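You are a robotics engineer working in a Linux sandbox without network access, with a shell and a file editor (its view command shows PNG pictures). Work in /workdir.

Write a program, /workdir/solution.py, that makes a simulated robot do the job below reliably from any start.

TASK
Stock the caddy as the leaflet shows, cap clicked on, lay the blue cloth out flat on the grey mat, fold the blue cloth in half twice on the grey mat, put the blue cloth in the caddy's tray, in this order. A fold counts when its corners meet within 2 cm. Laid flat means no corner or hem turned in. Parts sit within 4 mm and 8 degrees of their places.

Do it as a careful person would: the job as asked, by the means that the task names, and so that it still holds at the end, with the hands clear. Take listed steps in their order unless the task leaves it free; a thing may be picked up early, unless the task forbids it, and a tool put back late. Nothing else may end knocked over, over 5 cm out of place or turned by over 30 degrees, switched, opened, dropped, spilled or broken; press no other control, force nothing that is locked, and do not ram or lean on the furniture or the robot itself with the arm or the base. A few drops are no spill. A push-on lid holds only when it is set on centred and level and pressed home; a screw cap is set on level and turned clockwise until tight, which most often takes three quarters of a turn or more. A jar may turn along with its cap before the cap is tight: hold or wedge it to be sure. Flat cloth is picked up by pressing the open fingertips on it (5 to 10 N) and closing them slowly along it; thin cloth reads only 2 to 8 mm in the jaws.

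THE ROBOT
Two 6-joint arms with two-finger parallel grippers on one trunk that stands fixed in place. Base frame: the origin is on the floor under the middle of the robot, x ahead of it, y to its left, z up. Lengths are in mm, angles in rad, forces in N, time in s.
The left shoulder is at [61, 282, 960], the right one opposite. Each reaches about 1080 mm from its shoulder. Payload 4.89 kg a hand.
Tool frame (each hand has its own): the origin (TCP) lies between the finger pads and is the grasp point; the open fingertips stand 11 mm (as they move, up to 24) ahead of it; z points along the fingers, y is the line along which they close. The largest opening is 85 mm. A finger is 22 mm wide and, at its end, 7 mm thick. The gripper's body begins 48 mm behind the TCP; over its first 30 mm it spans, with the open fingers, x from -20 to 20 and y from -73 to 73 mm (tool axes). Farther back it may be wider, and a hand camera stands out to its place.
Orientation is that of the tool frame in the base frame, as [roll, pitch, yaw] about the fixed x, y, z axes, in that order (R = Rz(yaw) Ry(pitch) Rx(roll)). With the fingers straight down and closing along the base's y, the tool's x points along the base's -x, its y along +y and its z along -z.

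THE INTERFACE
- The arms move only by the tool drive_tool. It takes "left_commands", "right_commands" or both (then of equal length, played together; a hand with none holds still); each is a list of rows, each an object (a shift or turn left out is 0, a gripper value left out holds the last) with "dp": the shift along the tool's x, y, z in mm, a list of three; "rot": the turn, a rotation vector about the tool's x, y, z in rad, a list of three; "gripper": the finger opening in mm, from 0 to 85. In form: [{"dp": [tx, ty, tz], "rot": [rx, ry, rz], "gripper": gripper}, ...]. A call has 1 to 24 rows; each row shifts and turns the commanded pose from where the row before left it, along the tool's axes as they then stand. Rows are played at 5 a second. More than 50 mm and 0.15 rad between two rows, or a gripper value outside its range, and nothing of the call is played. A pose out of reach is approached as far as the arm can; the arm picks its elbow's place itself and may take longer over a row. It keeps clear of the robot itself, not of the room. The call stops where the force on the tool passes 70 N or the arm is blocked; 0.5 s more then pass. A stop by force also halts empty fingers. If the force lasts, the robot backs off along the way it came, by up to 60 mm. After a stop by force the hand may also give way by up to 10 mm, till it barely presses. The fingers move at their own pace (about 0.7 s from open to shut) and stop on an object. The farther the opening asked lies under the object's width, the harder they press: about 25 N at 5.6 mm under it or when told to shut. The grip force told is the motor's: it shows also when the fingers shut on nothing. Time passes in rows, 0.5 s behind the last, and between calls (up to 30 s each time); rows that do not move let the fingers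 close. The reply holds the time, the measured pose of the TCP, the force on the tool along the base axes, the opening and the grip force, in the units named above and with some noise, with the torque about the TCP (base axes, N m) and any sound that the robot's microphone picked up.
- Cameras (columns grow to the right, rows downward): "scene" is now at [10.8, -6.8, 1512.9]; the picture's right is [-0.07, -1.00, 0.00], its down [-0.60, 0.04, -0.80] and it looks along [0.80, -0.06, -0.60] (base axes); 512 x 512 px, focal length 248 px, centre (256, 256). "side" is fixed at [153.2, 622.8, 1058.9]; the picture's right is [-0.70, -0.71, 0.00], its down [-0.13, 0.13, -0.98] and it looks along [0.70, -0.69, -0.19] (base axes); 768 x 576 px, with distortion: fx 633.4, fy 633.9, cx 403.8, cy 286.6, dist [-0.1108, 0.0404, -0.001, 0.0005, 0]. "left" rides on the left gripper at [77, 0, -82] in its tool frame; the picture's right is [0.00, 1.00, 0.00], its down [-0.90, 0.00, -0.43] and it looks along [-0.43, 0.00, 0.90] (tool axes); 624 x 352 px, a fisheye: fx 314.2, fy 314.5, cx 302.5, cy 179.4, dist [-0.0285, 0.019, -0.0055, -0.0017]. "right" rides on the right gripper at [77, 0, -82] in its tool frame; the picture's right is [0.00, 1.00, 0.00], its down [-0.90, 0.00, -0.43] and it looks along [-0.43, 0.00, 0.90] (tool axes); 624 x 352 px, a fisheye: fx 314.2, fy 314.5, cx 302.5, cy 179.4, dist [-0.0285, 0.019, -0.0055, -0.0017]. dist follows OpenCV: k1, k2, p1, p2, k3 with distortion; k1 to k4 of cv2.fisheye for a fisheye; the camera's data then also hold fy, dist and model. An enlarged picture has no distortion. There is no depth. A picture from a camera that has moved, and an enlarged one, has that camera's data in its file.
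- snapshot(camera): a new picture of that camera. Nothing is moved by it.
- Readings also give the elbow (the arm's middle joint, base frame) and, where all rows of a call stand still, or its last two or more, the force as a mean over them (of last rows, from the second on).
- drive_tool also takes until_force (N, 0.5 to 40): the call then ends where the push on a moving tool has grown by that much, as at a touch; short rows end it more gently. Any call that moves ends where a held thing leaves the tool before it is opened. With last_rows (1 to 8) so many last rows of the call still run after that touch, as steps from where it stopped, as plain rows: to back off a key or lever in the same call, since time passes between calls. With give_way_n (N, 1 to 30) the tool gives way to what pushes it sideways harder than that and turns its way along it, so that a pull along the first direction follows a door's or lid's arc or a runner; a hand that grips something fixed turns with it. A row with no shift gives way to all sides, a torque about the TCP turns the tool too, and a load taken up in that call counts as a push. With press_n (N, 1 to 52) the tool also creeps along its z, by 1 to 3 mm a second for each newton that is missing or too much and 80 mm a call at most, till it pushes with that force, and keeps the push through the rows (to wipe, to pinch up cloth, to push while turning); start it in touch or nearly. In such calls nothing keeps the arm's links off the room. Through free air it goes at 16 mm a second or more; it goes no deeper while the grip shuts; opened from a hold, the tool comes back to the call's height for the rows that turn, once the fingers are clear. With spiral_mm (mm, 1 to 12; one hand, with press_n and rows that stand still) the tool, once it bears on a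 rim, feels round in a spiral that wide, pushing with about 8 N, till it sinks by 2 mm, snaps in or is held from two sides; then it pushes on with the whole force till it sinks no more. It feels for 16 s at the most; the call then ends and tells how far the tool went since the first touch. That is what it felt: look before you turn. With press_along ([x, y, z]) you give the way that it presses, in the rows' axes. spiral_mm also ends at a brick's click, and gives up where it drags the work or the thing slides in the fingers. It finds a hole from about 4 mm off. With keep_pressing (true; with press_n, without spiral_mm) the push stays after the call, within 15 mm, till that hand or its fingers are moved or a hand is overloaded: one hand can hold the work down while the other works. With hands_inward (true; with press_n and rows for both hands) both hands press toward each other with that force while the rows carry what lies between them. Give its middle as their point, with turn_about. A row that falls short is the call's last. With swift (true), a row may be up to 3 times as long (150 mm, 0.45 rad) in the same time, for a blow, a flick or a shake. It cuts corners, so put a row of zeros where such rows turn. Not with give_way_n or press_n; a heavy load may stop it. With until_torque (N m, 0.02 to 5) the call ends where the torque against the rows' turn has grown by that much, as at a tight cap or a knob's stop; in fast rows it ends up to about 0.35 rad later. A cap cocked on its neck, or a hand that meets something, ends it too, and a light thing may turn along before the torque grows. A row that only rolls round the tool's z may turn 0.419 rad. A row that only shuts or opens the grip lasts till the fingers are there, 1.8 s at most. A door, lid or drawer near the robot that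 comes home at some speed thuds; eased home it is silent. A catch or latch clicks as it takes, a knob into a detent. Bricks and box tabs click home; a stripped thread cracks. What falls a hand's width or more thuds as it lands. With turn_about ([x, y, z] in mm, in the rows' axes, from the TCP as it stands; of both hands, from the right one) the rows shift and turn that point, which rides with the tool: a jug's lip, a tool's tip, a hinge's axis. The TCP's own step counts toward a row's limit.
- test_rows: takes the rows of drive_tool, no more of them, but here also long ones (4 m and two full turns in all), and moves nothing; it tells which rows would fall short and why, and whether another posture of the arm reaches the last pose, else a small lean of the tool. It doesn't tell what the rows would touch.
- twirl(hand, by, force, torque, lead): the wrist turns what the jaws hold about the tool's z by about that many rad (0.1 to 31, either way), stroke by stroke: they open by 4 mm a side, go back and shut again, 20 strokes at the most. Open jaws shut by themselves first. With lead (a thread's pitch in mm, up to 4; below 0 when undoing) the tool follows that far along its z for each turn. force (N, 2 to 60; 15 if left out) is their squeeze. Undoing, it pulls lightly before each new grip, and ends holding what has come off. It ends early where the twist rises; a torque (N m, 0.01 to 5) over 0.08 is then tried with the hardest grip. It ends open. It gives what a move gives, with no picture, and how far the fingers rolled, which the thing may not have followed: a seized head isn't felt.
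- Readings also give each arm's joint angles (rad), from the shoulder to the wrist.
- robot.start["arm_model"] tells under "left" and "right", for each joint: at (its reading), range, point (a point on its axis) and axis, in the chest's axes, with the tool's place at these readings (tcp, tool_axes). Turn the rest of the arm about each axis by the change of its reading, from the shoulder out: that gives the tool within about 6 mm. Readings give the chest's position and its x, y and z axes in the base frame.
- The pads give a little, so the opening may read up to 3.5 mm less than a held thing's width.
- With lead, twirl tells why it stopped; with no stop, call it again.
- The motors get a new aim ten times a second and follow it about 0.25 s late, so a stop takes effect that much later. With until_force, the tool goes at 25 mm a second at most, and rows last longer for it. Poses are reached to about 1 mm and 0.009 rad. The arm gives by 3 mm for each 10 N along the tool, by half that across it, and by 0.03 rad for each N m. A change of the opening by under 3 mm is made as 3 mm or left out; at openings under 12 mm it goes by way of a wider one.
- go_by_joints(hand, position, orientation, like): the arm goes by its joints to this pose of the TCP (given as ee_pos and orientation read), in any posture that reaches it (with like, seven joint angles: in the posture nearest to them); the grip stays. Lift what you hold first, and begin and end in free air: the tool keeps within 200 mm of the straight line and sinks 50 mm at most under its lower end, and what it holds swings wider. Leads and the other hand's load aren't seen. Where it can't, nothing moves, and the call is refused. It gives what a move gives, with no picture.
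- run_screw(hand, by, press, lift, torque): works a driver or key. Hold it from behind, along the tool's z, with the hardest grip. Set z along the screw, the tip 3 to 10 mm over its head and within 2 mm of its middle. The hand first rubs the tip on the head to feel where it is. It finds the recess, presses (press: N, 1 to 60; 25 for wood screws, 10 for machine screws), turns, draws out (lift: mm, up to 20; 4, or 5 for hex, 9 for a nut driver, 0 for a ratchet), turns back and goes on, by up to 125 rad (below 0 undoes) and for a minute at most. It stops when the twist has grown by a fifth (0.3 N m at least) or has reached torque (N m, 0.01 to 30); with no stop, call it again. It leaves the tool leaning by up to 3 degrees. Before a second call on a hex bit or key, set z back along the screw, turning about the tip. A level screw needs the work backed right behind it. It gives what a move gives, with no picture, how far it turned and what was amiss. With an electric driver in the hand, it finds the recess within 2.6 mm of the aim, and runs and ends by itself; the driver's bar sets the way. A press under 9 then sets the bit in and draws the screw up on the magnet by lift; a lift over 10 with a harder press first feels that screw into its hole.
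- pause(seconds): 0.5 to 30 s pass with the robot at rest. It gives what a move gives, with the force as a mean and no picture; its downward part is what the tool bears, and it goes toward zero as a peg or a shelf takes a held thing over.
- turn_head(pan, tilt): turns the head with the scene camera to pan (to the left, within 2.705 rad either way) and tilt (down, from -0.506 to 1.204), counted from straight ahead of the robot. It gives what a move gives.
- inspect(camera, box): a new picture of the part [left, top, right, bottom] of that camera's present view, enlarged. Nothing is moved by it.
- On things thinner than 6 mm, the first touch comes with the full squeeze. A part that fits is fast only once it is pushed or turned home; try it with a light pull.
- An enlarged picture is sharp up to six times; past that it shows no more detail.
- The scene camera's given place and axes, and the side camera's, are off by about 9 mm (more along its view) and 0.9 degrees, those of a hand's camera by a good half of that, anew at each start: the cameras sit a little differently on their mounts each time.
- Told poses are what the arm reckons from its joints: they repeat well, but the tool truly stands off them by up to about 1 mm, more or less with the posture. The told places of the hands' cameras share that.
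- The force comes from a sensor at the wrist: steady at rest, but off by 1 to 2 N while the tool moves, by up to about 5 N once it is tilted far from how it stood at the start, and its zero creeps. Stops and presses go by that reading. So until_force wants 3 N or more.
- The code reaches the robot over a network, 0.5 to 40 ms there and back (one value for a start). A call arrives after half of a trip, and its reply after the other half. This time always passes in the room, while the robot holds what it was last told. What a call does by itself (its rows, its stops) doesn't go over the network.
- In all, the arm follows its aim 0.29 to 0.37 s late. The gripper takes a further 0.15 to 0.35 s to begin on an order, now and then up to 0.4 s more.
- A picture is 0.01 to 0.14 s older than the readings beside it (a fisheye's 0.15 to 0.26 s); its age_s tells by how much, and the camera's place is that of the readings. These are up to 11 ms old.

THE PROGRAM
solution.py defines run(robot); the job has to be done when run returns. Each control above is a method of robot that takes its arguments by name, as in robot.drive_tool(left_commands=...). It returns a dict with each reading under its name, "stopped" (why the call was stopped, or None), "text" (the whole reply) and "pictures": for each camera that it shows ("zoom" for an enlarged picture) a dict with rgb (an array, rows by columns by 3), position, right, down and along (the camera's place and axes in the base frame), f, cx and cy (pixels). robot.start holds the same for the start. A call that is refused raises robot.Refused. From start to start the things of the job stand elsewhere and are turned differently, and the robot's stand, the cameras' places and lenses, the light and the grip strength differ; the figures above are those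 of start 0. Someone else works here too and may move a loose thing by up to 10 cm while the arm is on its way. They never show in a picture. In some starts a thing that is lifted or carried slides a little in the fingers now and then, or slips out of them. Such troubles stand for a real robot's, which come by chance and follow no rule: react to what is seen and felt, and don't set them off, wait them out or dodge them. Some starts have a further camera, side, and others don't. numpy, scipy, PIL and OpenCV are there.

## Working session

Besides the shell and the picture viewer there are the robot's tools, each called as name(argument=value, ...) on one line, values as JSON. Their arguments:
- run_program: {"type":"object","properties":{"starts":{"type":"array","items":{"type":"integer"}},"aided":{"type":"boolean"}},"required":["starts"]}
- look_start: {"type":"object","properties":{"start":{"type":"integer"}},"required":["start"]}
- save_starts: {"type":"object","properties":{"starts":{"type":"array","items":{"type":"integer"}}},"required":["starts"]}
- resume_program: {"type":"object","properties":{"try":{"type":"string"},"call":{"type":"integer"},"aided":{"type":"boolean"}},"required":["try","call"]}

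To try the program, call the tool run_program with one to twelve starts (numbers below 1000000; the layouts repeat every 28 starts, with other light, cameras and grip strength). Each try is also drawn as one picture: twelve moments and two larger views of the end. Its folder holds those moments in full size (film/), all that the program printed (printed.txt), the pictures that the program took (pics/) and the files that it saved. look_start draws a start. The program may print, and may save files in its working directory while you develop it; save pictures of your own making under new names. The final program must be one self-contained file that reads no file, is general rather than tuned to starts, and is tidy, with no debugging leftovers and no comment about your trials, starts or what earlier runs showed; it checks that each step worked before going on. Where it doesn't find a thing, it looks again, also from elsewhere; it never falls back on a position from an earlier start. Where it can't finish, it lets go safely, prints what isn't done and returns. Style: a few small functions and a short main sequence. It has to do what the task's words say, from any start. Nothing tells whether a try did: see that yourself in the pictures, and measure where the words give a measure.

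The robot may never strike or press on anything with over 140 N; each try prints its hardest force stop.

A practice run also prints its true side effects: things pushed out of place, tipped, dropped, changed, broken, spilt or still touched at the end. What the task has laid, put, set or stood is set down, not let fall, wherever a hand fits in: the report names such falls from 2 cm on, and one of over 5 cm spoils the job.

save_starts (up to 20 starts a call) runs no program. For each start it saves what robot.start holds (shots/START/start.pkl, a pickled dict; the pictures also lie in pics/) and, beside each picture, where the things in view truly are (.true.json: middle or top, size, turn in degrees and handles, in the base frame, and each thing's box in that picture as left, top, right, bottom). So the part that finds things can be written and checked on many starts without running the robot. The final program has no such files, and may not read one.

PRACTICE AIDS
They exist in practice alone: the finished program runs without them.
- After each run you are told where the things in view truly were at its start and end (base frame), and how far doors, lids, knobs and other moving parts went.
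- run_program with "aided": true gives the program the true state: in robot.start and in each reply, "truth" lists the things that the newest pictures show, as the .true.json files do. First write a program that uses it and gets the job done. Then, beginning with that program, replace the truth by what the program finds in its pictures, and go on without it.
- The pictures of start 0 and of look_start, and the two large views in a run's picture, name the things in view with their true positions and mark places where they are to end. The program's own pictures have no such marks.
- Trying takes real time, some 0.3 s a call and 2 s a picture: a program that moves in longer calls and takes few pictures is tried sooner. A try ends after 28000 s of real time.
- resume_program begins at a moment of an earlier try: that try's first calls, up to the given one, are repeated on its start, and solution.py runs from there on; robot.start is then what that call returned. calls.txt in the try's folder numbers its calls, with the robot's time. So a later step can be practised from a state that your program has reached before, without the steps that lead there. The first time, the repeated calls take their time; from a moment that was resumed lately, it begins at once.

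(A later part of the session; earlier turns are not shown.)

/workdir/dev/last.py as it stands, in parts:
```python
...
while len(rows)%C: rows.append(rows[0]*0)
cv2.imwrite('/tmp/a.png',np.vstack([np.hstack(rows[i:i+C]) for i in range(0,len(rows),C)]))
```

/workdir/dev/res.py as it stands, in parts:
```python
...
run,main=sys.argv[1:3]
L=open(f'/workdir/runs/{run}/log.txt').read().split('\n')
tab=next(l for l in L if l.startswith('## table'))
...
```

```bash
cd /workdir; cat > dev/at.py <<'EOF'
"""python3 dev/at.py run:call ... : the head's (or any) picture taken at a logged call, cropped to the cloth"""
import cv2,glob,json,sys,numpy as np
ims=[]; W,H=530,380
for a in sys.argv[1:]:
    run,call=a.split(':')
    calls=[l.split()[0] for l in open(f'/workdir/runs/{run}/log.txt') if l[0].isdigit() and l.split()[2] in('inspe','snaps')]
    fs=sorted(glob.glob(f'/workdir/runs/{run}/pics/*.png'),key=lambda f:int(f.split('/')[-1].split('_')[0]))
    fs=fs[len(fs)-len(calls):]
    f=fs[calls.index(call)]
    im=cv2.imread(f); b=(im[...,0].astype(int)-im[...,2]>50); b=cv2.morphologyEx(b.astype(np.uint8),cv2.MORPH_OPEN,np.ones((9,9)))
    n,lab,st,_=cv2.connectedComponentsWithStats(b)
    if n>1:
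        x,y,ww,hh,_=st[1+np.argmax(st[1:,4])]; im=im[max(0,y-15):y+hh+15,max(0,x-15):x+ww+15]
    s=min(W/im.shape[1],H/im.shape[0]); im=cv2.resize(im,None,fx=s,fy=s,interpolation=cv2.INTER_AREA)
    c=np.zeros((H,W,3),np.uint8); c[:im.shape[0],:im.shape[1]]=im[:H,:W]; cv2.putText(c,a[4:]+' '+f.split('/')[-1][:3],(5,15),0,0.5,(0,255,255),1); ims.append(c)
while len(ims)%3: ims.append(ims[0]*0)
cv2.imwrite('/tmp/a.png',np.vstack([np.hstack(ims[i:i+3]) for i in range(0,len(ims),3)]))
EOF
python3 dev/at.py 071_start21:92 071_start21:121 071_start21:145 071_start13:121 071_start13:150 071_start15:180 071_start15:194 071_start10:122 071_start10:148 071_start1:68 071_start1:82 071_start14:150; awk '$1>=180 && $1<=222 {p=1} $1>222 && $1<1000 {p=0} p' runs/071_start15/log.txt | grep -v "inspe" | cut -c1-175 | head -48
```

```text
## state 0.990 [281.66 296.19 300.11 296.71] [4.28 2.1  7.73 3.44]
## pinch overhang [334.07  52.48  31.44 331.46]
181 358.8 drive left=16 right=16 l[704.9, 93.3, 834.5] F[0.4, -0.4, 0.6] w70.0 g0.1 r[686.4, -130.6, 833.7] F[-0.5, -0.4, -0.1] w70.4 g0.1
182 359.6 drive left=1 right=1 l[704.8, 93.3, 834.5] F[0.4, -0.2, 0.6] w70.0 g0.0 r[686.5, -130.6, 833.8] F[-0.3, -0.2, -0.1] w70.4 g0.0
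185 361.9 drive left=4 right=4 l[705.6, 94.5, 809.0] F[0.5, 0.1, 0.7] w0.0 g20.4 r[686.3, -131.9, 808.8] F[-0.5, -0.2, 0.4] w0.0 g21.6
186 363.1 drive left=3 right=3 l[705.9, 94.4, 809.3] F[0.4, -0.2, 0.5] w0.0 g20.2 r[685.9, -130.8, 809.2] F[0.0, -0.3, -0.3] w0.0 g21.9
187 364.6 drive left=4 right=4 l[705.5, 93.5, 769.7] F[0.3, 0.1, 0.7] w0.0 g20.2 r[686.2, -131.6, 771.2] F[0.1, 0.1, 0.8] w0.0 g21.8
188 367.0 drive left=9 right=9 press_n=4 l[705.7, 93.5, 765.4] F[-0.2, 0.2, 3.1] w0.0 g20.3 r[686.5, -131.6, 765.3] F[-0.5, 0.0, 4.8] w0.0 g21.9
      T blue cloth [[795.0, -22.0, 742.0], [[942.0, -173.0, 741.0], [649.0, -164.0, 741.0], [655.0, 130.0, 751.0], [941.0, 122.0, 741.0]], 0.98, 753.0]
189 368.9 drive left=6 right=6 press_n=4 l[635.7, 80.2, 765.3] F[1.7, 0.2, 4.4] w0.0 g20.3 r[631.0, -145.7, 765.3] F[0.6, 0.7, 2.0] w0.0 g21.3
      T blue cloth [[734.0, -29.0, 741.0], [[891.0, -170.0, 741.0], [599.0, -181.0, 735.0], [582.0, 113.0, 737.0], [873.0, 125.0, 741.0]], 0.99, 748.0]
190 370.2 drive left=3 right=3 l[634.5, 80.4, 808.6] F[0.5, -0.3, 0.1] w0.0 g20.6 r[630.8, -145.9, 808.3] F[0.4, 0.2, -0.7] w0.0 g21.5
      T blue cloth [[733.0, -28.0, 741.0], [[890.0, -170.0, 741.0], [599.0, -180.0, 735.0], [582.0, 113.0, 731.0], [872.0, 125.0, 741.0]], 0.99, 747.0]
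191 371.4 drive left=3 right=3 l[634.6, 80.5, 890.6] F[0.3, -0.1, 0.1] w0.0 g20.2 r[630.4, -145.7, 890.9] F[0.0, 0.7, -0.2] w0.0 g21.8
192 375.1 drive left=15 l[599.5, 479.8, 1100.7] F[0.5, -0.4, 0.2] w0.0 g20.4
193 378.8 drive right=15 r[600.1, -480.8, 1099.9] F[0.4, 0.8, 0.1] w0.0 g21.9
## pinch overhang [264.66 -37.   -21.82 279.86]
195 382.8 drive left=16 right=16 l[618.1, 78.9, 832.9] F[0.3, 0.1, 0.6] w70.0 g0.0 r[629.8, -145.1, 832.4] F[0.2, 0.2, 0.5] w70.8 g0.2
196 383.6 drive left=1 right=1 l[618.2, 78.8, 833.1] F[0.5, 0.2, 0.5] w70.0 g0.0 r[629.9, -145.2, 832.6] F[-0.1, 0.1, 0.3] w70.8 g0.1
199 385.9 drive left=4 right=4 l[618.2, 78.7, 808.2] F[-0.1, -0.2, 0.3] w0.0 g21.5 r[630.3, -145.4, 809.0] F[0.3, 0.3, 0.0] w0.0 g21.5
200 387.1 drive left=3 right=3 l[618.4, 78.9, 809.3] F[0.4, 0.1, 0.3] w0.0 g21.4 r[630.5, -145.2, 809.2] F[0.0, 0.4, 0.0] w0.0 g21.2
201 388.6 drive left=4 right=4 l[618.6, 79.5, 770.7] F[-0.1, -0.3, 0.5] w0.0 g21.0 r[630.7, -145.2, 770.2] F[-0.3, 0.3, -0.2] w0.0 g21.6
      T blue cloth [[733.0, -28.0, 741.0], [[890.0, -170.0, 741.0], [599.0, -180.0, 735.0], [582.0, 113.0, 732.0], [872.0, 125.0, 741.0]], 0.99, 747.0]
202 391.0 drive left=9 right=9 press_n=4 l[618.6, 79.5, 765.4] F[-0.6, 0.3, 5.1] w0.0 g21.9 r[630.6, -145.3, 765.2] F[-0.4, 0.6, 3.2] w0.0 g22.0
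      T blue cloth [[733.0, -28.0, 741.0], [[890.0, -170.0, 741.0], [599.0, -180.0, 735.0], [584.0, 113.0, 727.0], [872.0, 125.0, 741.0]], 0.99, 747.0]
203 392.3 drive left=3 right=3 press_n=4 l[632.7, 77.7, 765.4] F[-1.1, -0.6, 3.1] w0.0 g21.3 r[632.9, -146.4, 765.0] F[-0.9, 0.7, 3.4] w0.0 g21.7
      T blue cloth [[735.0, -29.0, 742.0], [[890.0, -170.0, 741.0], [599.0, -180.0, 736.0], [595.0, 112.0, 752.0], [872.0, 125.0, 741.0]], 0.97, 756.0]
204 393.6 drive left=3 right=3 l[632.3, 78.0, 808.2] F[0.4, -0.2, -0.4] w0.0 g21.1 r[633.3, -146.7, 808.3] F[0.1, 0.9, -0.4] w0.0 g21.3
      T blue cloth [[734.0, -29.0, 741.0], [[890.0, -170.0, 741.0], [600.0, -181.0, 736.0], [583.0, 110.0, 728.0], [872.0, 125.0, 741.0]], 0.99, 747.0]
205 394.8 drive left=3 right=3 l[632.3, 78.3, 890.4] F[0.2, -0.4, -0.5] w0.0 g20.8 r[633.3, -147.3, 890.5] F[-0.4, 0.1, 0.6] w0.0 g21.7
      T blue cloth [[734.0, -29.0, 741.0], [[890.0, -170.0, 741.0], [600.0, -181.0, 736.0], [583.0, 110.0, 729.0], [872.0, 125.0, 741.0]], 0.99, 747.0]
206 398.5 drive left=15 l[601.1, 479.5, 1100.6] F[0.2, -0.6, 0.2] w0.0 g21.6
207 402.1 drive right=15 r[599.3, -480.3, 1099.2] F[-0.2, 0.9, -0.2] w0.0 g21.0
## pinch overhang [264.73 -37.94 -17.31 280.32]
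209 406.1 drive left=16 right=16 l[616.2, 79.0, 832.7] F[0.0, -0.3, 0.4] w70.0 g0.1 r[636.0, -147.4, 832.5] F[0.2, 0.7, 0.4] w70.4 g0.1
210 407.0 drive left=1 right=1 l[616.2, 79.0, 832.7] F[0.1, -0.4, 0.3] w70.0 g0.0 r[636.0, -147.4, 832.3] F[0.3, 0.3, 0.3] w70.4 g0.0
213 409.2 drive left=4 right=4 l[617.7, 78.8, 809.3] F[0.2, -0.2, 0.5] w0.0 g22.8 r[634.9, -145.8, 809.3] F[0.8, 0.6, 0.8] w0.0 g21.2
214 410.5 drive left=3 right=3 l[617.7, 78.9, 809.4] F[0.1, -0.2, 0.2] w0.0 g23.3 r[635.0, -145.8, 809.3] F[0.3, 0.2, 0.2] w0.0 g21.2
215 411.9 drive left=4 right=4 l[617.5, 78.5, 769.7] F[0.1, 0.1, 0.9] w0.0 g22.3 r[634.4, -147.0, 770.2] F[0.3, 0.2, 0.2] w0.0 g21.3
      T blue cloth [[734.0, -29.0, 741.0], [[890.0, -170.0, 741.0], [600.0, -181.0, 736.0], [583.0, 110.0, 728.0], [872.0, 125.0, 741.0]], 0.99, 747.0]
216 414.4 drive left=9 right=9 press_n=4 l[617.6, 78.5, 765.2] F[-0.4, 0.2, 3.9] w0.0 g22.3 r[634.6, -147.1, 765.0] F[-1.2, -0.6, 5.1] w0.0 g21.3
      T blue cloth [[734.0, -29.0, 741.0], [[890.0, -170.0, 741.0], [600.0, -181.0, 736.0], [586.0, 111.0, 725.0], [872.0, 125.0, 741.0]], 0.98, 747.0]
217 415.6 drive left=3 right=3 press_n=4 l[632.1, 77.6, 765.3] F[-0.6, -0.2, 3.4] w0.0 g22.8 r[633.9, -148.8, 765.1] F[0.2, 1.4, 2.9] w0.0 g21.6
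      T blue cloth [[735.0, -30.0, 742.0], [[891.0, -170.0, 741.0], [599.0, -182.0, 735.0], [596.0, 111.0, 748.0], [872.0, 125.0, 741.0]], 0.97, 758.0]
218 416.9 drive left=3 right=3 l[631.7, 77.8, 808.9] F[0.3, -0.1, 0.3] w0.0 g22.5 r[633.0, -149.3, 808.9] F[0.0, 0.1, -0.4] w0.0 g21.3
      T blue cloth [[734.0, -30.0, 741.0], [[891.0, -170.0, 741.0], [599.0, -182.0, 735.0], [584.0, 110.0, 726.0], [872.0, 125.0, 741.0]], 0.99, 747.0]
219 418.2 drive left=3 right=3 l[632.0, 77.8, 890.5] F[0.0, 0.1, -0.2] w0.0 g23.0 r[633.5, -149.4, 890.1] F[-0.2, 1.0, -0.7] w0.0 g21.9
220 421.8 drive left=15 l[601.3, 480.3, 1099.8] F[0.5, -0.3, 0.1] w0.0 g22.5
```

View /tmp/a.png

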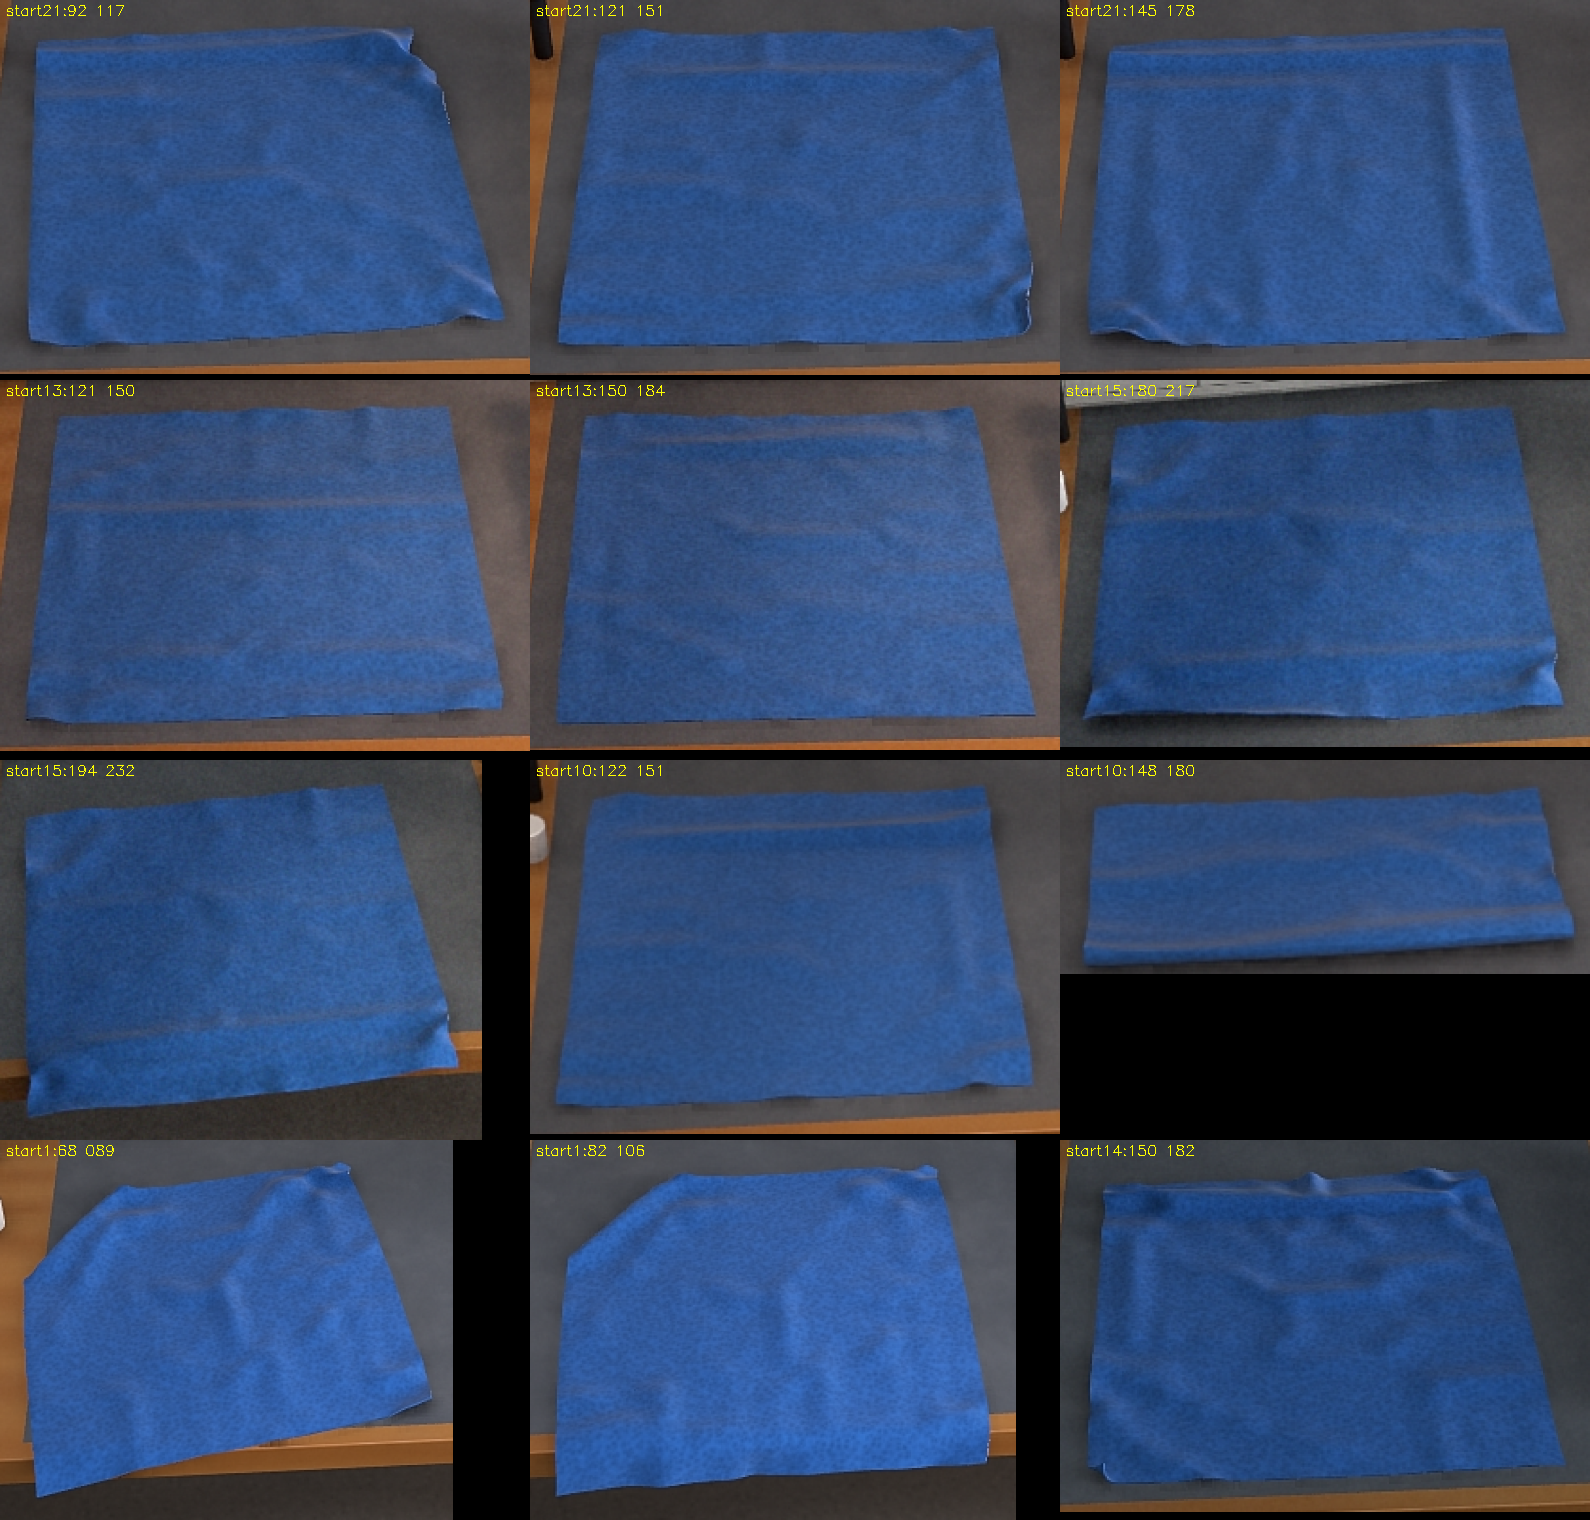

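```bash
cd /workdir; cat > dev/lips.py <<'EOF'
"""fold error analysis"""
import sys,re,numpy as np
np.set_printoptions(precision=0,suppress=True)
for run in sys.argv[1:]:
    L=open(f'/workdir/runs/{run}/log.txt').read().split('\n'); T=None; over=None; pend=[]; ev=[]
    for l in L:
        if l.startswith('      T blue'): T=np.array(eval(l[l.index('[['):])[1])
        elif l.startswith('## pinch overhang'): over=[float(x) for x in l[l.index('[')+1:-1].split()]
        elif l.startswith('## pinch lip'):
            a=re.findall(r'-?\d+\.?\d*',l); pend.append((float(a[0]),np.array([float(a[1]),float(a[2])]),T.copy(),over))
        elif l.startswith('## gaps') and pend:
            T0=pend[0][2]; near=np.argsort(T0[:,0])[:2]; far=np.argsort(T0[:,0])[2:]
            near=near[np.argsort(-T0[near,1])]; far=far[np.argsort(-T0[far,1])]
            if abs(T0[near[0],1]-T0[near[1],1])>100:
                for k in (0,1):
                    n,f=near[k],far[k]; lip=np.hypot(606-T0[n,0],T0[n,2]-744)
                    print(run,'f1','LR'[k],'lip true %.0f far %.0f near %.0f'%(lip,pend[k][0],-pend[k][3][1+k]-4.5),'far seen-true',pend[k][1]-T0[f,:2],'z%.0f'%(T0[f,2]-741),'far moved',T[f,:2]-T0[f,:2],'err',T[n,:2]-T[f,:2],'z%.0f'%(T[n,2]-741))
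            else:
                lips=np.hypot(606-T0[near,0],T0[near,2]-744)
                print(run,'f2  lip true',lips,'far %.0f near %.0f'%(pend[0][0],-pend[0][3][1]-4.5),'far seen-true',pend[0][1]-T0[far,:2].max(0),'far moved',(T[far,:2]-T0[far,:2]).mean(0),'err',T[near,:2].mean(0)-T[far,:2].mean(0),'pairs',T[near[0],:2]-T[near[1],:2],T[far[0],:2]-T[far[1],:2])
            pend=[]
EOF
python3 dev/lips.py 070_start16 $(cd runs; ls -d 071_*) | sort -k2,3 -s
```

```text
070_start16 f1 L lip true 18 far 13 near 17 far seen-true [3. 1.] z0 far moved [0. 0.] err [5. 2.] z5
071_start10 f1 L lip true 17 far 12 near 21 far seen-true [4. 2.] z0 far moved [-1.  1.] err [12.  0.] z3
071_start12 f1 L lip true 14 far 11 near 20 far seen-true [ 4. -1.] z0 far moved [0. 0.] err [7. 1.] z3
071_start13 f1 L lip true 16 far 9 near 20 far seen-true [4. 1.] z0 far moved [0. 0.] err [11.  0.] z3
071_start17 f1 L lip true 16 far 9 near 17 far seen-true [5. 2.] z0 far moved [1. 0.] err [8. 2.] z2
071_start18 f1 L lip true 16 far 13 near 18 far seen-true [2. 2.] z0 far moved [1. 0.] err [4. 4.] z2
071_start19 f1 L lip true 18 far 14 near 18 far seen-true [2. 3.] z0 far moved [-5.  2.] err [11.  2.] z4
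071_start5 f1 L lip true 16 far 12 near 20 far seen-true [2. 2.] z0 far moved [0. 0.] err [5. 0.] z2
071_start8 f1 L lip true 14 far 10 near 13 far seen-true [4. 1.] z0 far moved [-2.  0.] err [ 9. -2.] z4
070_start16 f1 R lip true 18 far 14 near 18 far seen-true [2. 2.] z0 far moved [0. 0.] err [2. 4.] z5
071_start10 f1 R lip true 15 far 12 near 21 far seen-true [ 3. -1.] z4 far moved [6. 1.] err [ 1. -2.] z8
071_start12 f1 R lip true 18 far 14 near 20 far seen-true [ 0. -1.] z1 far moved [4. 1.] err [0. 1.] z7
071_start13 f1 R lip true 15 far 10 near 18 far seen-true [2. 1.] z0 far moved [ 1. -1.] err [5. 4.] z8
071_start17 f1 R lip true 16 far 13 near 21 far seen-true [1. 1.] z0 far moved [2. 1.] err [-5.  0.] z4
071_start18 f1 R lip true 18 far 15 near 18 far seen-true [1. 1.] z0 far moved [-1. -1.] err [2. 4.] z5
071_start19 f1 R lip true 17 far 8 near 16 far seen-true [7. 2.] z1 far moved [3. 1.] err [11.  4.] z5
071_start5 f1 R lip true 16 far 12 near 18 far seen-true [0. 1.] z0 far moved [1. 1.] err [3. 1.] z5
071_start8 f1 R lip true 17 far 13 near 19 far seen-true [1. 1.] z0 far moved [3. 0.] err [ 1. -1.] z6
070_start16 f2  lip true [15. 12.] far 12 near 13 far seen-true [0. 4.] far moved [0. 0.] err [4. 2.] pairs [4. 4.] [-3.  1.]
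071_start10 f2  lip true [17. 16.] far 7 near 16 far seen-true [9. 9.] far moved [0. 0.] err [20.  4.] pairs [ 3. 13.] [2. 2.]
071_start12 f2  lip true [16. 13.] far 11 near 13 far seen-true [4. 3.] far moved [0. 0.] err [8. 1.] pairs [4. 6.] [-1.  0.]
071_start13 f2  lip true [18. 15.] far 11 near 19 far seen-true [2. 4.] far moved [ 3. -0.] err [6. 2.] pairs [5. 7.] [-2.  6.]
071_start17 f2  lip true [19. 16.] far 11 near 19 far seen-true [5. 0.] far moved [0. 0.] err [12. -4.] pairs [4. 4.] [0. 4.]
071_start18 f2  lip true [15. 10.] far 13 near 12 far seen-true [-1.  3.] far moved [1. 0.] err [1. 2.] pairs [6. 3.] [-4.  1.]
071_start19 f2  lip true [18. 13.] far 12 near 13 far seen-true [2. 8.] far moved [9. 0.] err [0. 8.] pairs [8. 7.] [-4. 10.]
071_start5 f2  lip true [17. 16.] far 11 near 19 far seen-true [4. 2.] far moved [-1.  0.] err [10. -0.] pairs [2. 4.] [-1.  1.]
071_start8 f2  lip true [17. 16.] far 12 near 18 far seen-true [5. 4.] far moved [1. 1.] err [ 4. -2.] pairs [5. 6.] [0. 0.]
```

```bash
cd /workdir; awk '$1==150{p=1} $1==166{p=0} p' runs/071_start14/log.txt | cut -c1-330; awk '$1==119{p=1} $1==133{p=0} p' runs/071_start1/log.txt | grep -v '^      T' | cut -c1-200; python3 dev/at.py 071_start1:119 071_start1:127 071_start1:122  071_start1:123 2>/dev/null || python3 dev/at.py 071_start1:119 071_start1:122  071_start1:123 071_start1:143 071_start1:166 071_start1:189
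```

```text
150 None inspe camera=scene box=[197, 237, 317, 313]
## state 0.964 [285.59 297.29 287.73 289.05] [ 2.49 12.92  2.92  7.67]
151 297.3 drive right=18 left=18 l[887.3, -137.3, 890.3] F[-0.2, 1.0, 0.8] w70.4 g0.1 r[644.1, -155.0, 890.8] F[1.9, -2.5, -0.1] w70.0 g0.0 !!  |  {'left hand out of reach, approached as far as the arm can': 'row 15 (row 15: the arm would meet the other arm; short by 3.0 mm and 0.0 rad)'}
## pinch give up []
152 298.9 drive left=4 right=4 l[892.5, -128.7, 945.2] F[0.5, 0.9, 0.4] w70.4 g0.1 r[644.5, -155.3, 935.9] F[1.2, -2.1, -0.4] w70.0 g0.1
153 299.7 drive left=1 right=1 l[892.5, -128.9, 950.2] F[0.2, 1.0, 0.0] w70.4 g0.1 r[644.1, -155.1, 940.8] F[2.0, -2.2, -0.2] w70.0 g0.1
154 303.4 drive left=15 l[597.8, 478.9, 1098.2] F[0.5, -0.6, -0.9] w70.4 g0.0
155 305.7 drive right=8 r[600.6, -480.6, 1098.6] F[0.5, 0.2, -0.3] w70.0 g0.2
156 None inspe camera=scene box=[198, 238, 318, 314]
## state 0.965 [285.24 297.74 288.14 289.13] [ 2.64 13.17  2.9   7.53]
157 310.1 drive right=18 left=18 l[891.8, -137.5, 831.9] F[0.4, 1.0, 1.1] w70.4 g0.1 r[643.1, -155.6, 835.9] F[1.8, -2.2, 0.7] w70.0 g0.1
158 310.9 drive right=1 left=1 l[891.8, -137.5, 831.9] F[0.5, 1.3, 1.0] w70.4 g0.1 r[643.2, -155.5, 836.1] F[1.8, -2.3, 0.7] w70.0 g0.1
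159 None inspe camera=right box=[187, 36, 424, 184]
160 None inspe camera=left box=[168, 16, 428, 154]
## corner [ 639.17 -179.64] [ 1.36 -0.49  0.  ]
## corner [ 923.66 -162.62] [0.29 1.4  0.  ]
161 312.6 drive right=4 left=4 l[891.7, -137.6, 825.2] F[-0.2, 0.9, 0.4] w30.4 g0.1 r[644.2, -155.3, 828.4] F[2.1, -2.0, 0.0] w30.0 g0.2 !!  |  {'left hand out of reach, approached as far as the arm can': 'row 1 (row 1: the arm would meet the other arm; short by 15.0 mm and 0.0 rad)', 'right hand out of reach, approached as far 
## pinch give up []
162 313.8 drive left=3 right=3 l[891.1, -137.6, 869.6] F[-0.1, 1.7, 0.2] w30.4 g0.1 r[644.3, -155.3, 873.0] F[1.4, -2.5, -0.5] w30.0 g0.1
163 314.9 drive left=1 right=1 l[891.0, -137.7, 891.4] F[-0.5, 1.3, 0.6] w30.4 g0.0 r[644.4, -155.5, 894.1] F[1.8, -2.0, 0.6] w30.0 g0.1
164 319.8 drive left=17 l[601.4, 481.5, 1097.3] F[0.4, -0.4, -0.4] w30.4 g0.1
165 322.3 drive right=9 r[598.7, -480.2, 1100.0] F[-0.1, -0.1, -0.3] w30.0 g0.0
119 None inspe camera=scene box=[172, 237, 334, 343]
## state 0.968 [297.19 292.5  298.38 294.96] [52.09  3.51  9.51  5.92]
120 222.3 drive right=18 left=18 l[847.3, -153.6, 836.2] F[-2.1, -0.3, -0.2] w70.5 g0.0 r[590.2, -146.5, 837.2] F[-0.7, 0.5, 1.5] w69.9 g0.0
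121 223.1 drive right=1 left=1 l[847.3, -153.6, 836.5] F[-2.0, 0.1, -0.1] w70.5 g0.1 r[590.3, -146.6, 837.3] F[-0.8, 0.5, 1.4] w69.9 g0.1
122 None inspe camera=right box=[188, 34, 410, 175]
123 None inspe camera=left box=[189, 14, 420, 165]
## corner [ 582.91 -172.63] [ 1.8  -1.24  0.  ]
## corner [ 877.38 -177.47] [-1.13  1.05  0.  ]
124 224.8 drive right=4 left=4 l[847.2, -152.7, 811.1] F[-1.3, 0.0, 0.3] w30.3 g0.0 r[592.5, -149.8, 811.3] F[-0.8, 0.8, 1.2] w30.0 g0.1
125 226.0 drive right=3 left=3 l[847.1, -152.8, 811.1] F[-1.4, -0.2, 0.2] w30.3 g0.1 r[592.6, -149.8, 811.4] F[-1.4, 0.9, 1.3] w30.0 g0.0
126 227.5 drive right=4 left=4 l[846.0, -151.7, 772.4] F[-1.5, 0.2, 0.6] w30.3 g0.0 r[591.8, -149.8, 771.7] F[-0.7, 0.6, 0.5] w30.0 g0.1
127 230.0 drive right=9 left=9 press_n=7 l[850.3, -152.4, 766.9] F[-2.2, 0.2, 4.8] w30.3 g0.2 r[597.2, -149.9, 761.7] F[-1.8, 0.0, 2.3] w30.0 g0.1
128 234.4 drive right=6 left=6 press_n=7 l[850.8, -152.4, 767.4] F[-2.8, -1.4, 6.5] w2.4 g24.3 r[597.0, -149.9, 762.2] F[0.1, 1.7, 2.5] w1.2 g23.6
129 236.3 drive right=6 left=6 press_n=2 l[849.1, -151.9, 767.4] F[-1.4, -0.2, 2.4] w2.4 g24.0 r[596.7, -150.0, 762.4] F[-1.4, 0.8, 1.2] w1.2 g23.3
## pinch {'right': (1.2, 23.3), 'left': (2.4, 24.0)}
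130 238.8 drive left=9 right=9 l[852.3, -145.7, 941.8] F[-0.7, 0.3, -1.2] w2.4 g24.2 r[597.5, -150.3, 932.1] F[-1.5, 0.5, 0.2] w1.2 g23.2
131 241.9 drive right=24 left=24 l[748.6, -32.6, 1062.1] F[-0.9, -0.6, -0.3] w2.1 g24.3 r[547.8, -175.8, 1061.9] F[-0.3, 0.9, 1.1] w0.0 g15.2 !! stopped in row 12 (right hand): the held thing left the
## pinch give up ['left']
132 244.0 drive right=7 r[599.9, -480.7, 1100.1] F[-0.1, 0.9, -0.1] w0.0 g15.0
```

View /tmp/a.png

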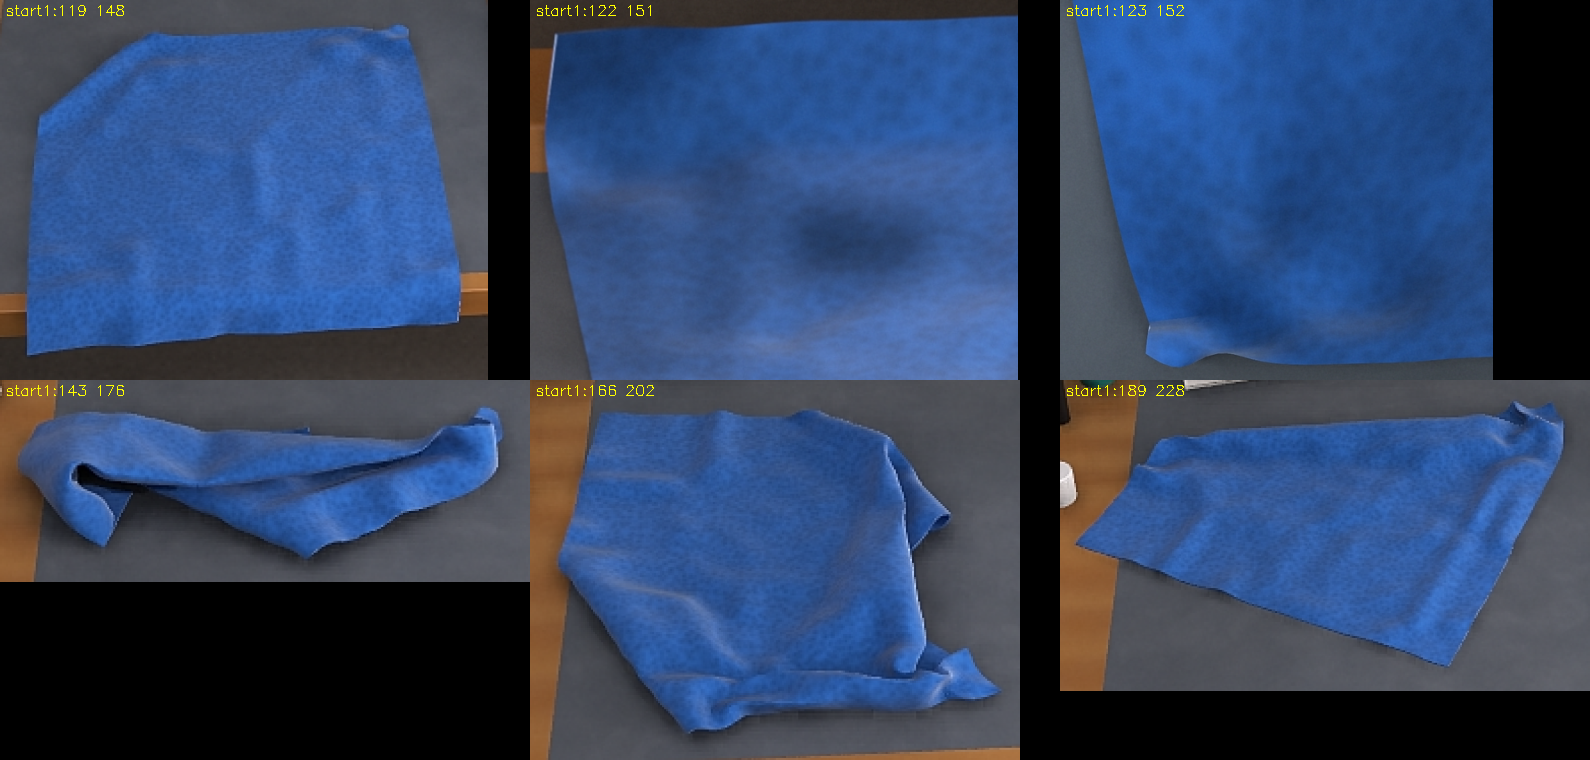

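```bash
cd /workdir; ls; wc -l src/*; cat dev/build.sh; cat src/77_edge.py
```

```text
dev
pics
runs
shots
solution.py
src
start0
view
   10 src/00_head.py
  106 src/10_geometry.py
  148 src/20_rig.py
  113 src/30_calib.py
  169 src/40_parts.py
   60 src/45_caddy.py
  178 src/50_room.py
  294 src/60_stock.py
  110 src/70_seecloth.py
  145 src/75_cloth.py
  106 src/77_edge.py
  152 src/78_flat.py
   42 src/80_fold.py
 1633 total
#!/bin/bash
# usage: build.sh main.py
cd /workdir; : > solution.py
for f in src/*.py dev/spy.py "$@"; do cat $f >> solution.py; printf "\n\n" >> solution.py; done
python3 -c "import ast;ast.parse(open('solution.py').read())"; wc -l solution.py
# ---------------------------------------------------------------- gripping the cloth at the table's edge

OVERHANG = 21.0                                 # of a side that is to be gripped, past the table's edge
INSET = 18.0                                    # of the fingers from a hem's ends
TILT = 1.25                                     # of the fingers from the vertical


def past_edge(room, p):
    """How far a point lies in from the table's edge."""
    return (p - room.edge.centre) @ heading(room.edge.angle)


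def slide(rig, room, pinches, opening, start, end, swing):
    """Presses the fingertips on the cloth and slides it, so that a point goes from a start to an end, turning it."""
    views = hover(rig, room, pinches)
    there = views and all(cloth_along(views[hand], pinch.p, heading(pinch.yaw), 22).min() > 0.9 for hand, pinch in pinches.items())
    if there and touch_down(rig, room, pinches, opening, 4):
        poses = {hand: rig.pose(hand) for hand in pinches}
        turns = [(t, turn(UP * swing * t)) for t in np.linspace(0, 1, 4 + int(6 * abs(swing)))[1:]]
        rig.follow(*({hand: Pose(start + t * (end - start) + R @ (pose.p - start), R @ pose.R) for hand, pose in poses.items()}
                     for t, R in turns), step=16, press_n=4)
        room.cloth = end + turn(UP * swing) @ (room.cloth - start)
    lift_off(rig, room, list(pinches))


def slide_to_edge(rig, room, quad, layers):
    """Slides the cloth till its near side hangs a little over the table's edge."""
    ahead, left = axes_of(quad)
    near, far, angle = quad[1:3].mean(0), quad[::3].mean(0), angle_of(ahead)
    if layers == 1:
        angle = angle_of(quad[1] - quad[2]) - np.pi / 2
        pinches = {hand: Pinch(corner + 44 * ahead - 35 * SIDE[hand] * left, OUTWARD[hand] + angle) for hand, corner in zip(HANDS, quad[1:3])}
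    elif layers == 2:
        pinches = {"left": Pinch(near + 46 * ahead, angle, 0.25 * ahead), "right": Pinch(far - 40 * ahead, angle + 2.37)}
    else:
        near, pinches = near - 4 * ahead, {"right": Pinch(near + 70 * ahead, angle)}
    end = placed(room.mat, (0, 15 if layers < 4 else -50, 0))
    end = end - heading(room.edge.angle) * (past_edge(room, end) + OVERHANG)
    slide(rig, room, pinches, 85 * (layers == 4), near, end, wrap(room.edge.angle - angle))


def hem_poses(tips, ahead, tilt, lean, opening=0):
    """The hands' poses with their jaws across the cloth's edge, the fingers swung ahead by a tilt and inward by a lean.
    The rear fingertips stand as far ahead with any opening."""
    axes = {hand: tipped(facing_down(OUTWARD[hand] + angle_of(ahead), lean), tilt, ahead) for hand in tips}
    return {hand: Pose(tips[hand] + opening / 2 * np.cos(tilt) * ahead - tip_ahead(opening) * R[:, 2], R) for hand, R in axes.items()}


def work_jaws(rig, tips, ahead, tilt, lean, openings):
    """Takes the jaws through openings while the rear fingertips keep their places."""
    poses = [hem_poses(tips, ahead, tilt, lean, opening) for opening in openings]
    rig.drive({hand: [{**row_between(a[hand], b[hand]), "gripper": float(opening)}
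                      for a, b, opening in zip(poses, poses[1:], openings[1:])] + [{}] * 4 for hand in tips})


def grip_hem(rig, tips, ahead, lean, layers):
    """Takes the overhanging layers by their faces, with one finger of each hand under them; tells whether all hold."""
    at = hem_poses(tips, ahead, TILT, lean, 68)
    before = {hand: Pose(pose.p - 28 * ahead, pose.R) for hand, pose in at.items()}
    above = {hand: raised(pose, 140) for hand, pose in before.items()}
    if rig.follow(above, before, grip=68, exact=True) and rig.follow(at, step=12, exact=True):
        work_jaws(rig, tips, ahead, TILT, lean, (68, 56, 44, 32, 20, 8, 0))
        trace("pinch", {hand: (rig.width(hand), rig.squeeze(hand)) for hand in tips})
        if all(0.5 + 0.55 * layers < rig.width(hand) < 2.4 + layers for hand in tips):
            return True
        work_jaws(rig, tips, ahead, TILT, lean, (0, 20, 44, 68))
    rig.follow(before, above)
    return False


def take_at_edge(rig, room, quad, layers, lean=0.0):
    """Slides the cloth over the table's edge and grips it there: next to its corners, or a packet in the middle.
    Returns the cloth's corners and the fingertips' places, or None."""
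    area = area_of(quad)
    for _ in range(5):
        trace("pinch overhang", past_edge(room, quad))
        if abs(past_edge(room, quad[1:3]) + OVERHANG).max() > 11 or not on_mat(room, quad[::3]):
            slide_to_edge(rig, room, quad, layers)
        else:
            ahead, left = axes_of(quad)
            points = {"left": quad[1] - INSET * left, "right": quad[2] + INSET * left} if layers < 4 else {"right": quad[1:3].mean(0)}
            tips = {hand: p - (past_edge(room, p) + 4.5) * ahead + 3 * UP for hand, p in points.items()}
            if grip_hem(rig, tips, ahead, lean, layers):
                return quad, tips
        quad, _ = quad_of(see_cloth(rig, room), room.edge.angle)
        if abs(area_of(quad) / area - 1) > 0.15:
            break
    return None


def peeled(tips, ahead, height):
    """The way on which a gripped side is lifted till the cloth hangs from it."""
    return [({hand: tip + height * (0.5 * (1 - np.cos(t * np.pi / 2)) * ahead + t * UP) for hand, tip in tips.items()}, ahead, TILT * (1 - t))
            for t in np.linspace(0, 1, 7)[1:]]


def lay_hem(rig, room, way, lean=0.0):
    """Carries a gripped side along a way (of fingertips' places, headings and tilts) and lets it fall flat at its end;
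    tells whether it was held that far."""
    hands = list(way[0][0])
    if not (rig.follow(*(hem_poses(*stop, lean) for stop in way), step=14) and holds_cloth(rig, *hands)):
        give_up(rig, room, hands)
        return False
    work_jaws(rig, *way[-1], lean, (0, 12, 24, 36, 48)[:3 + len(hands)])
    lift_off(rig, room, hands)
    return True
```

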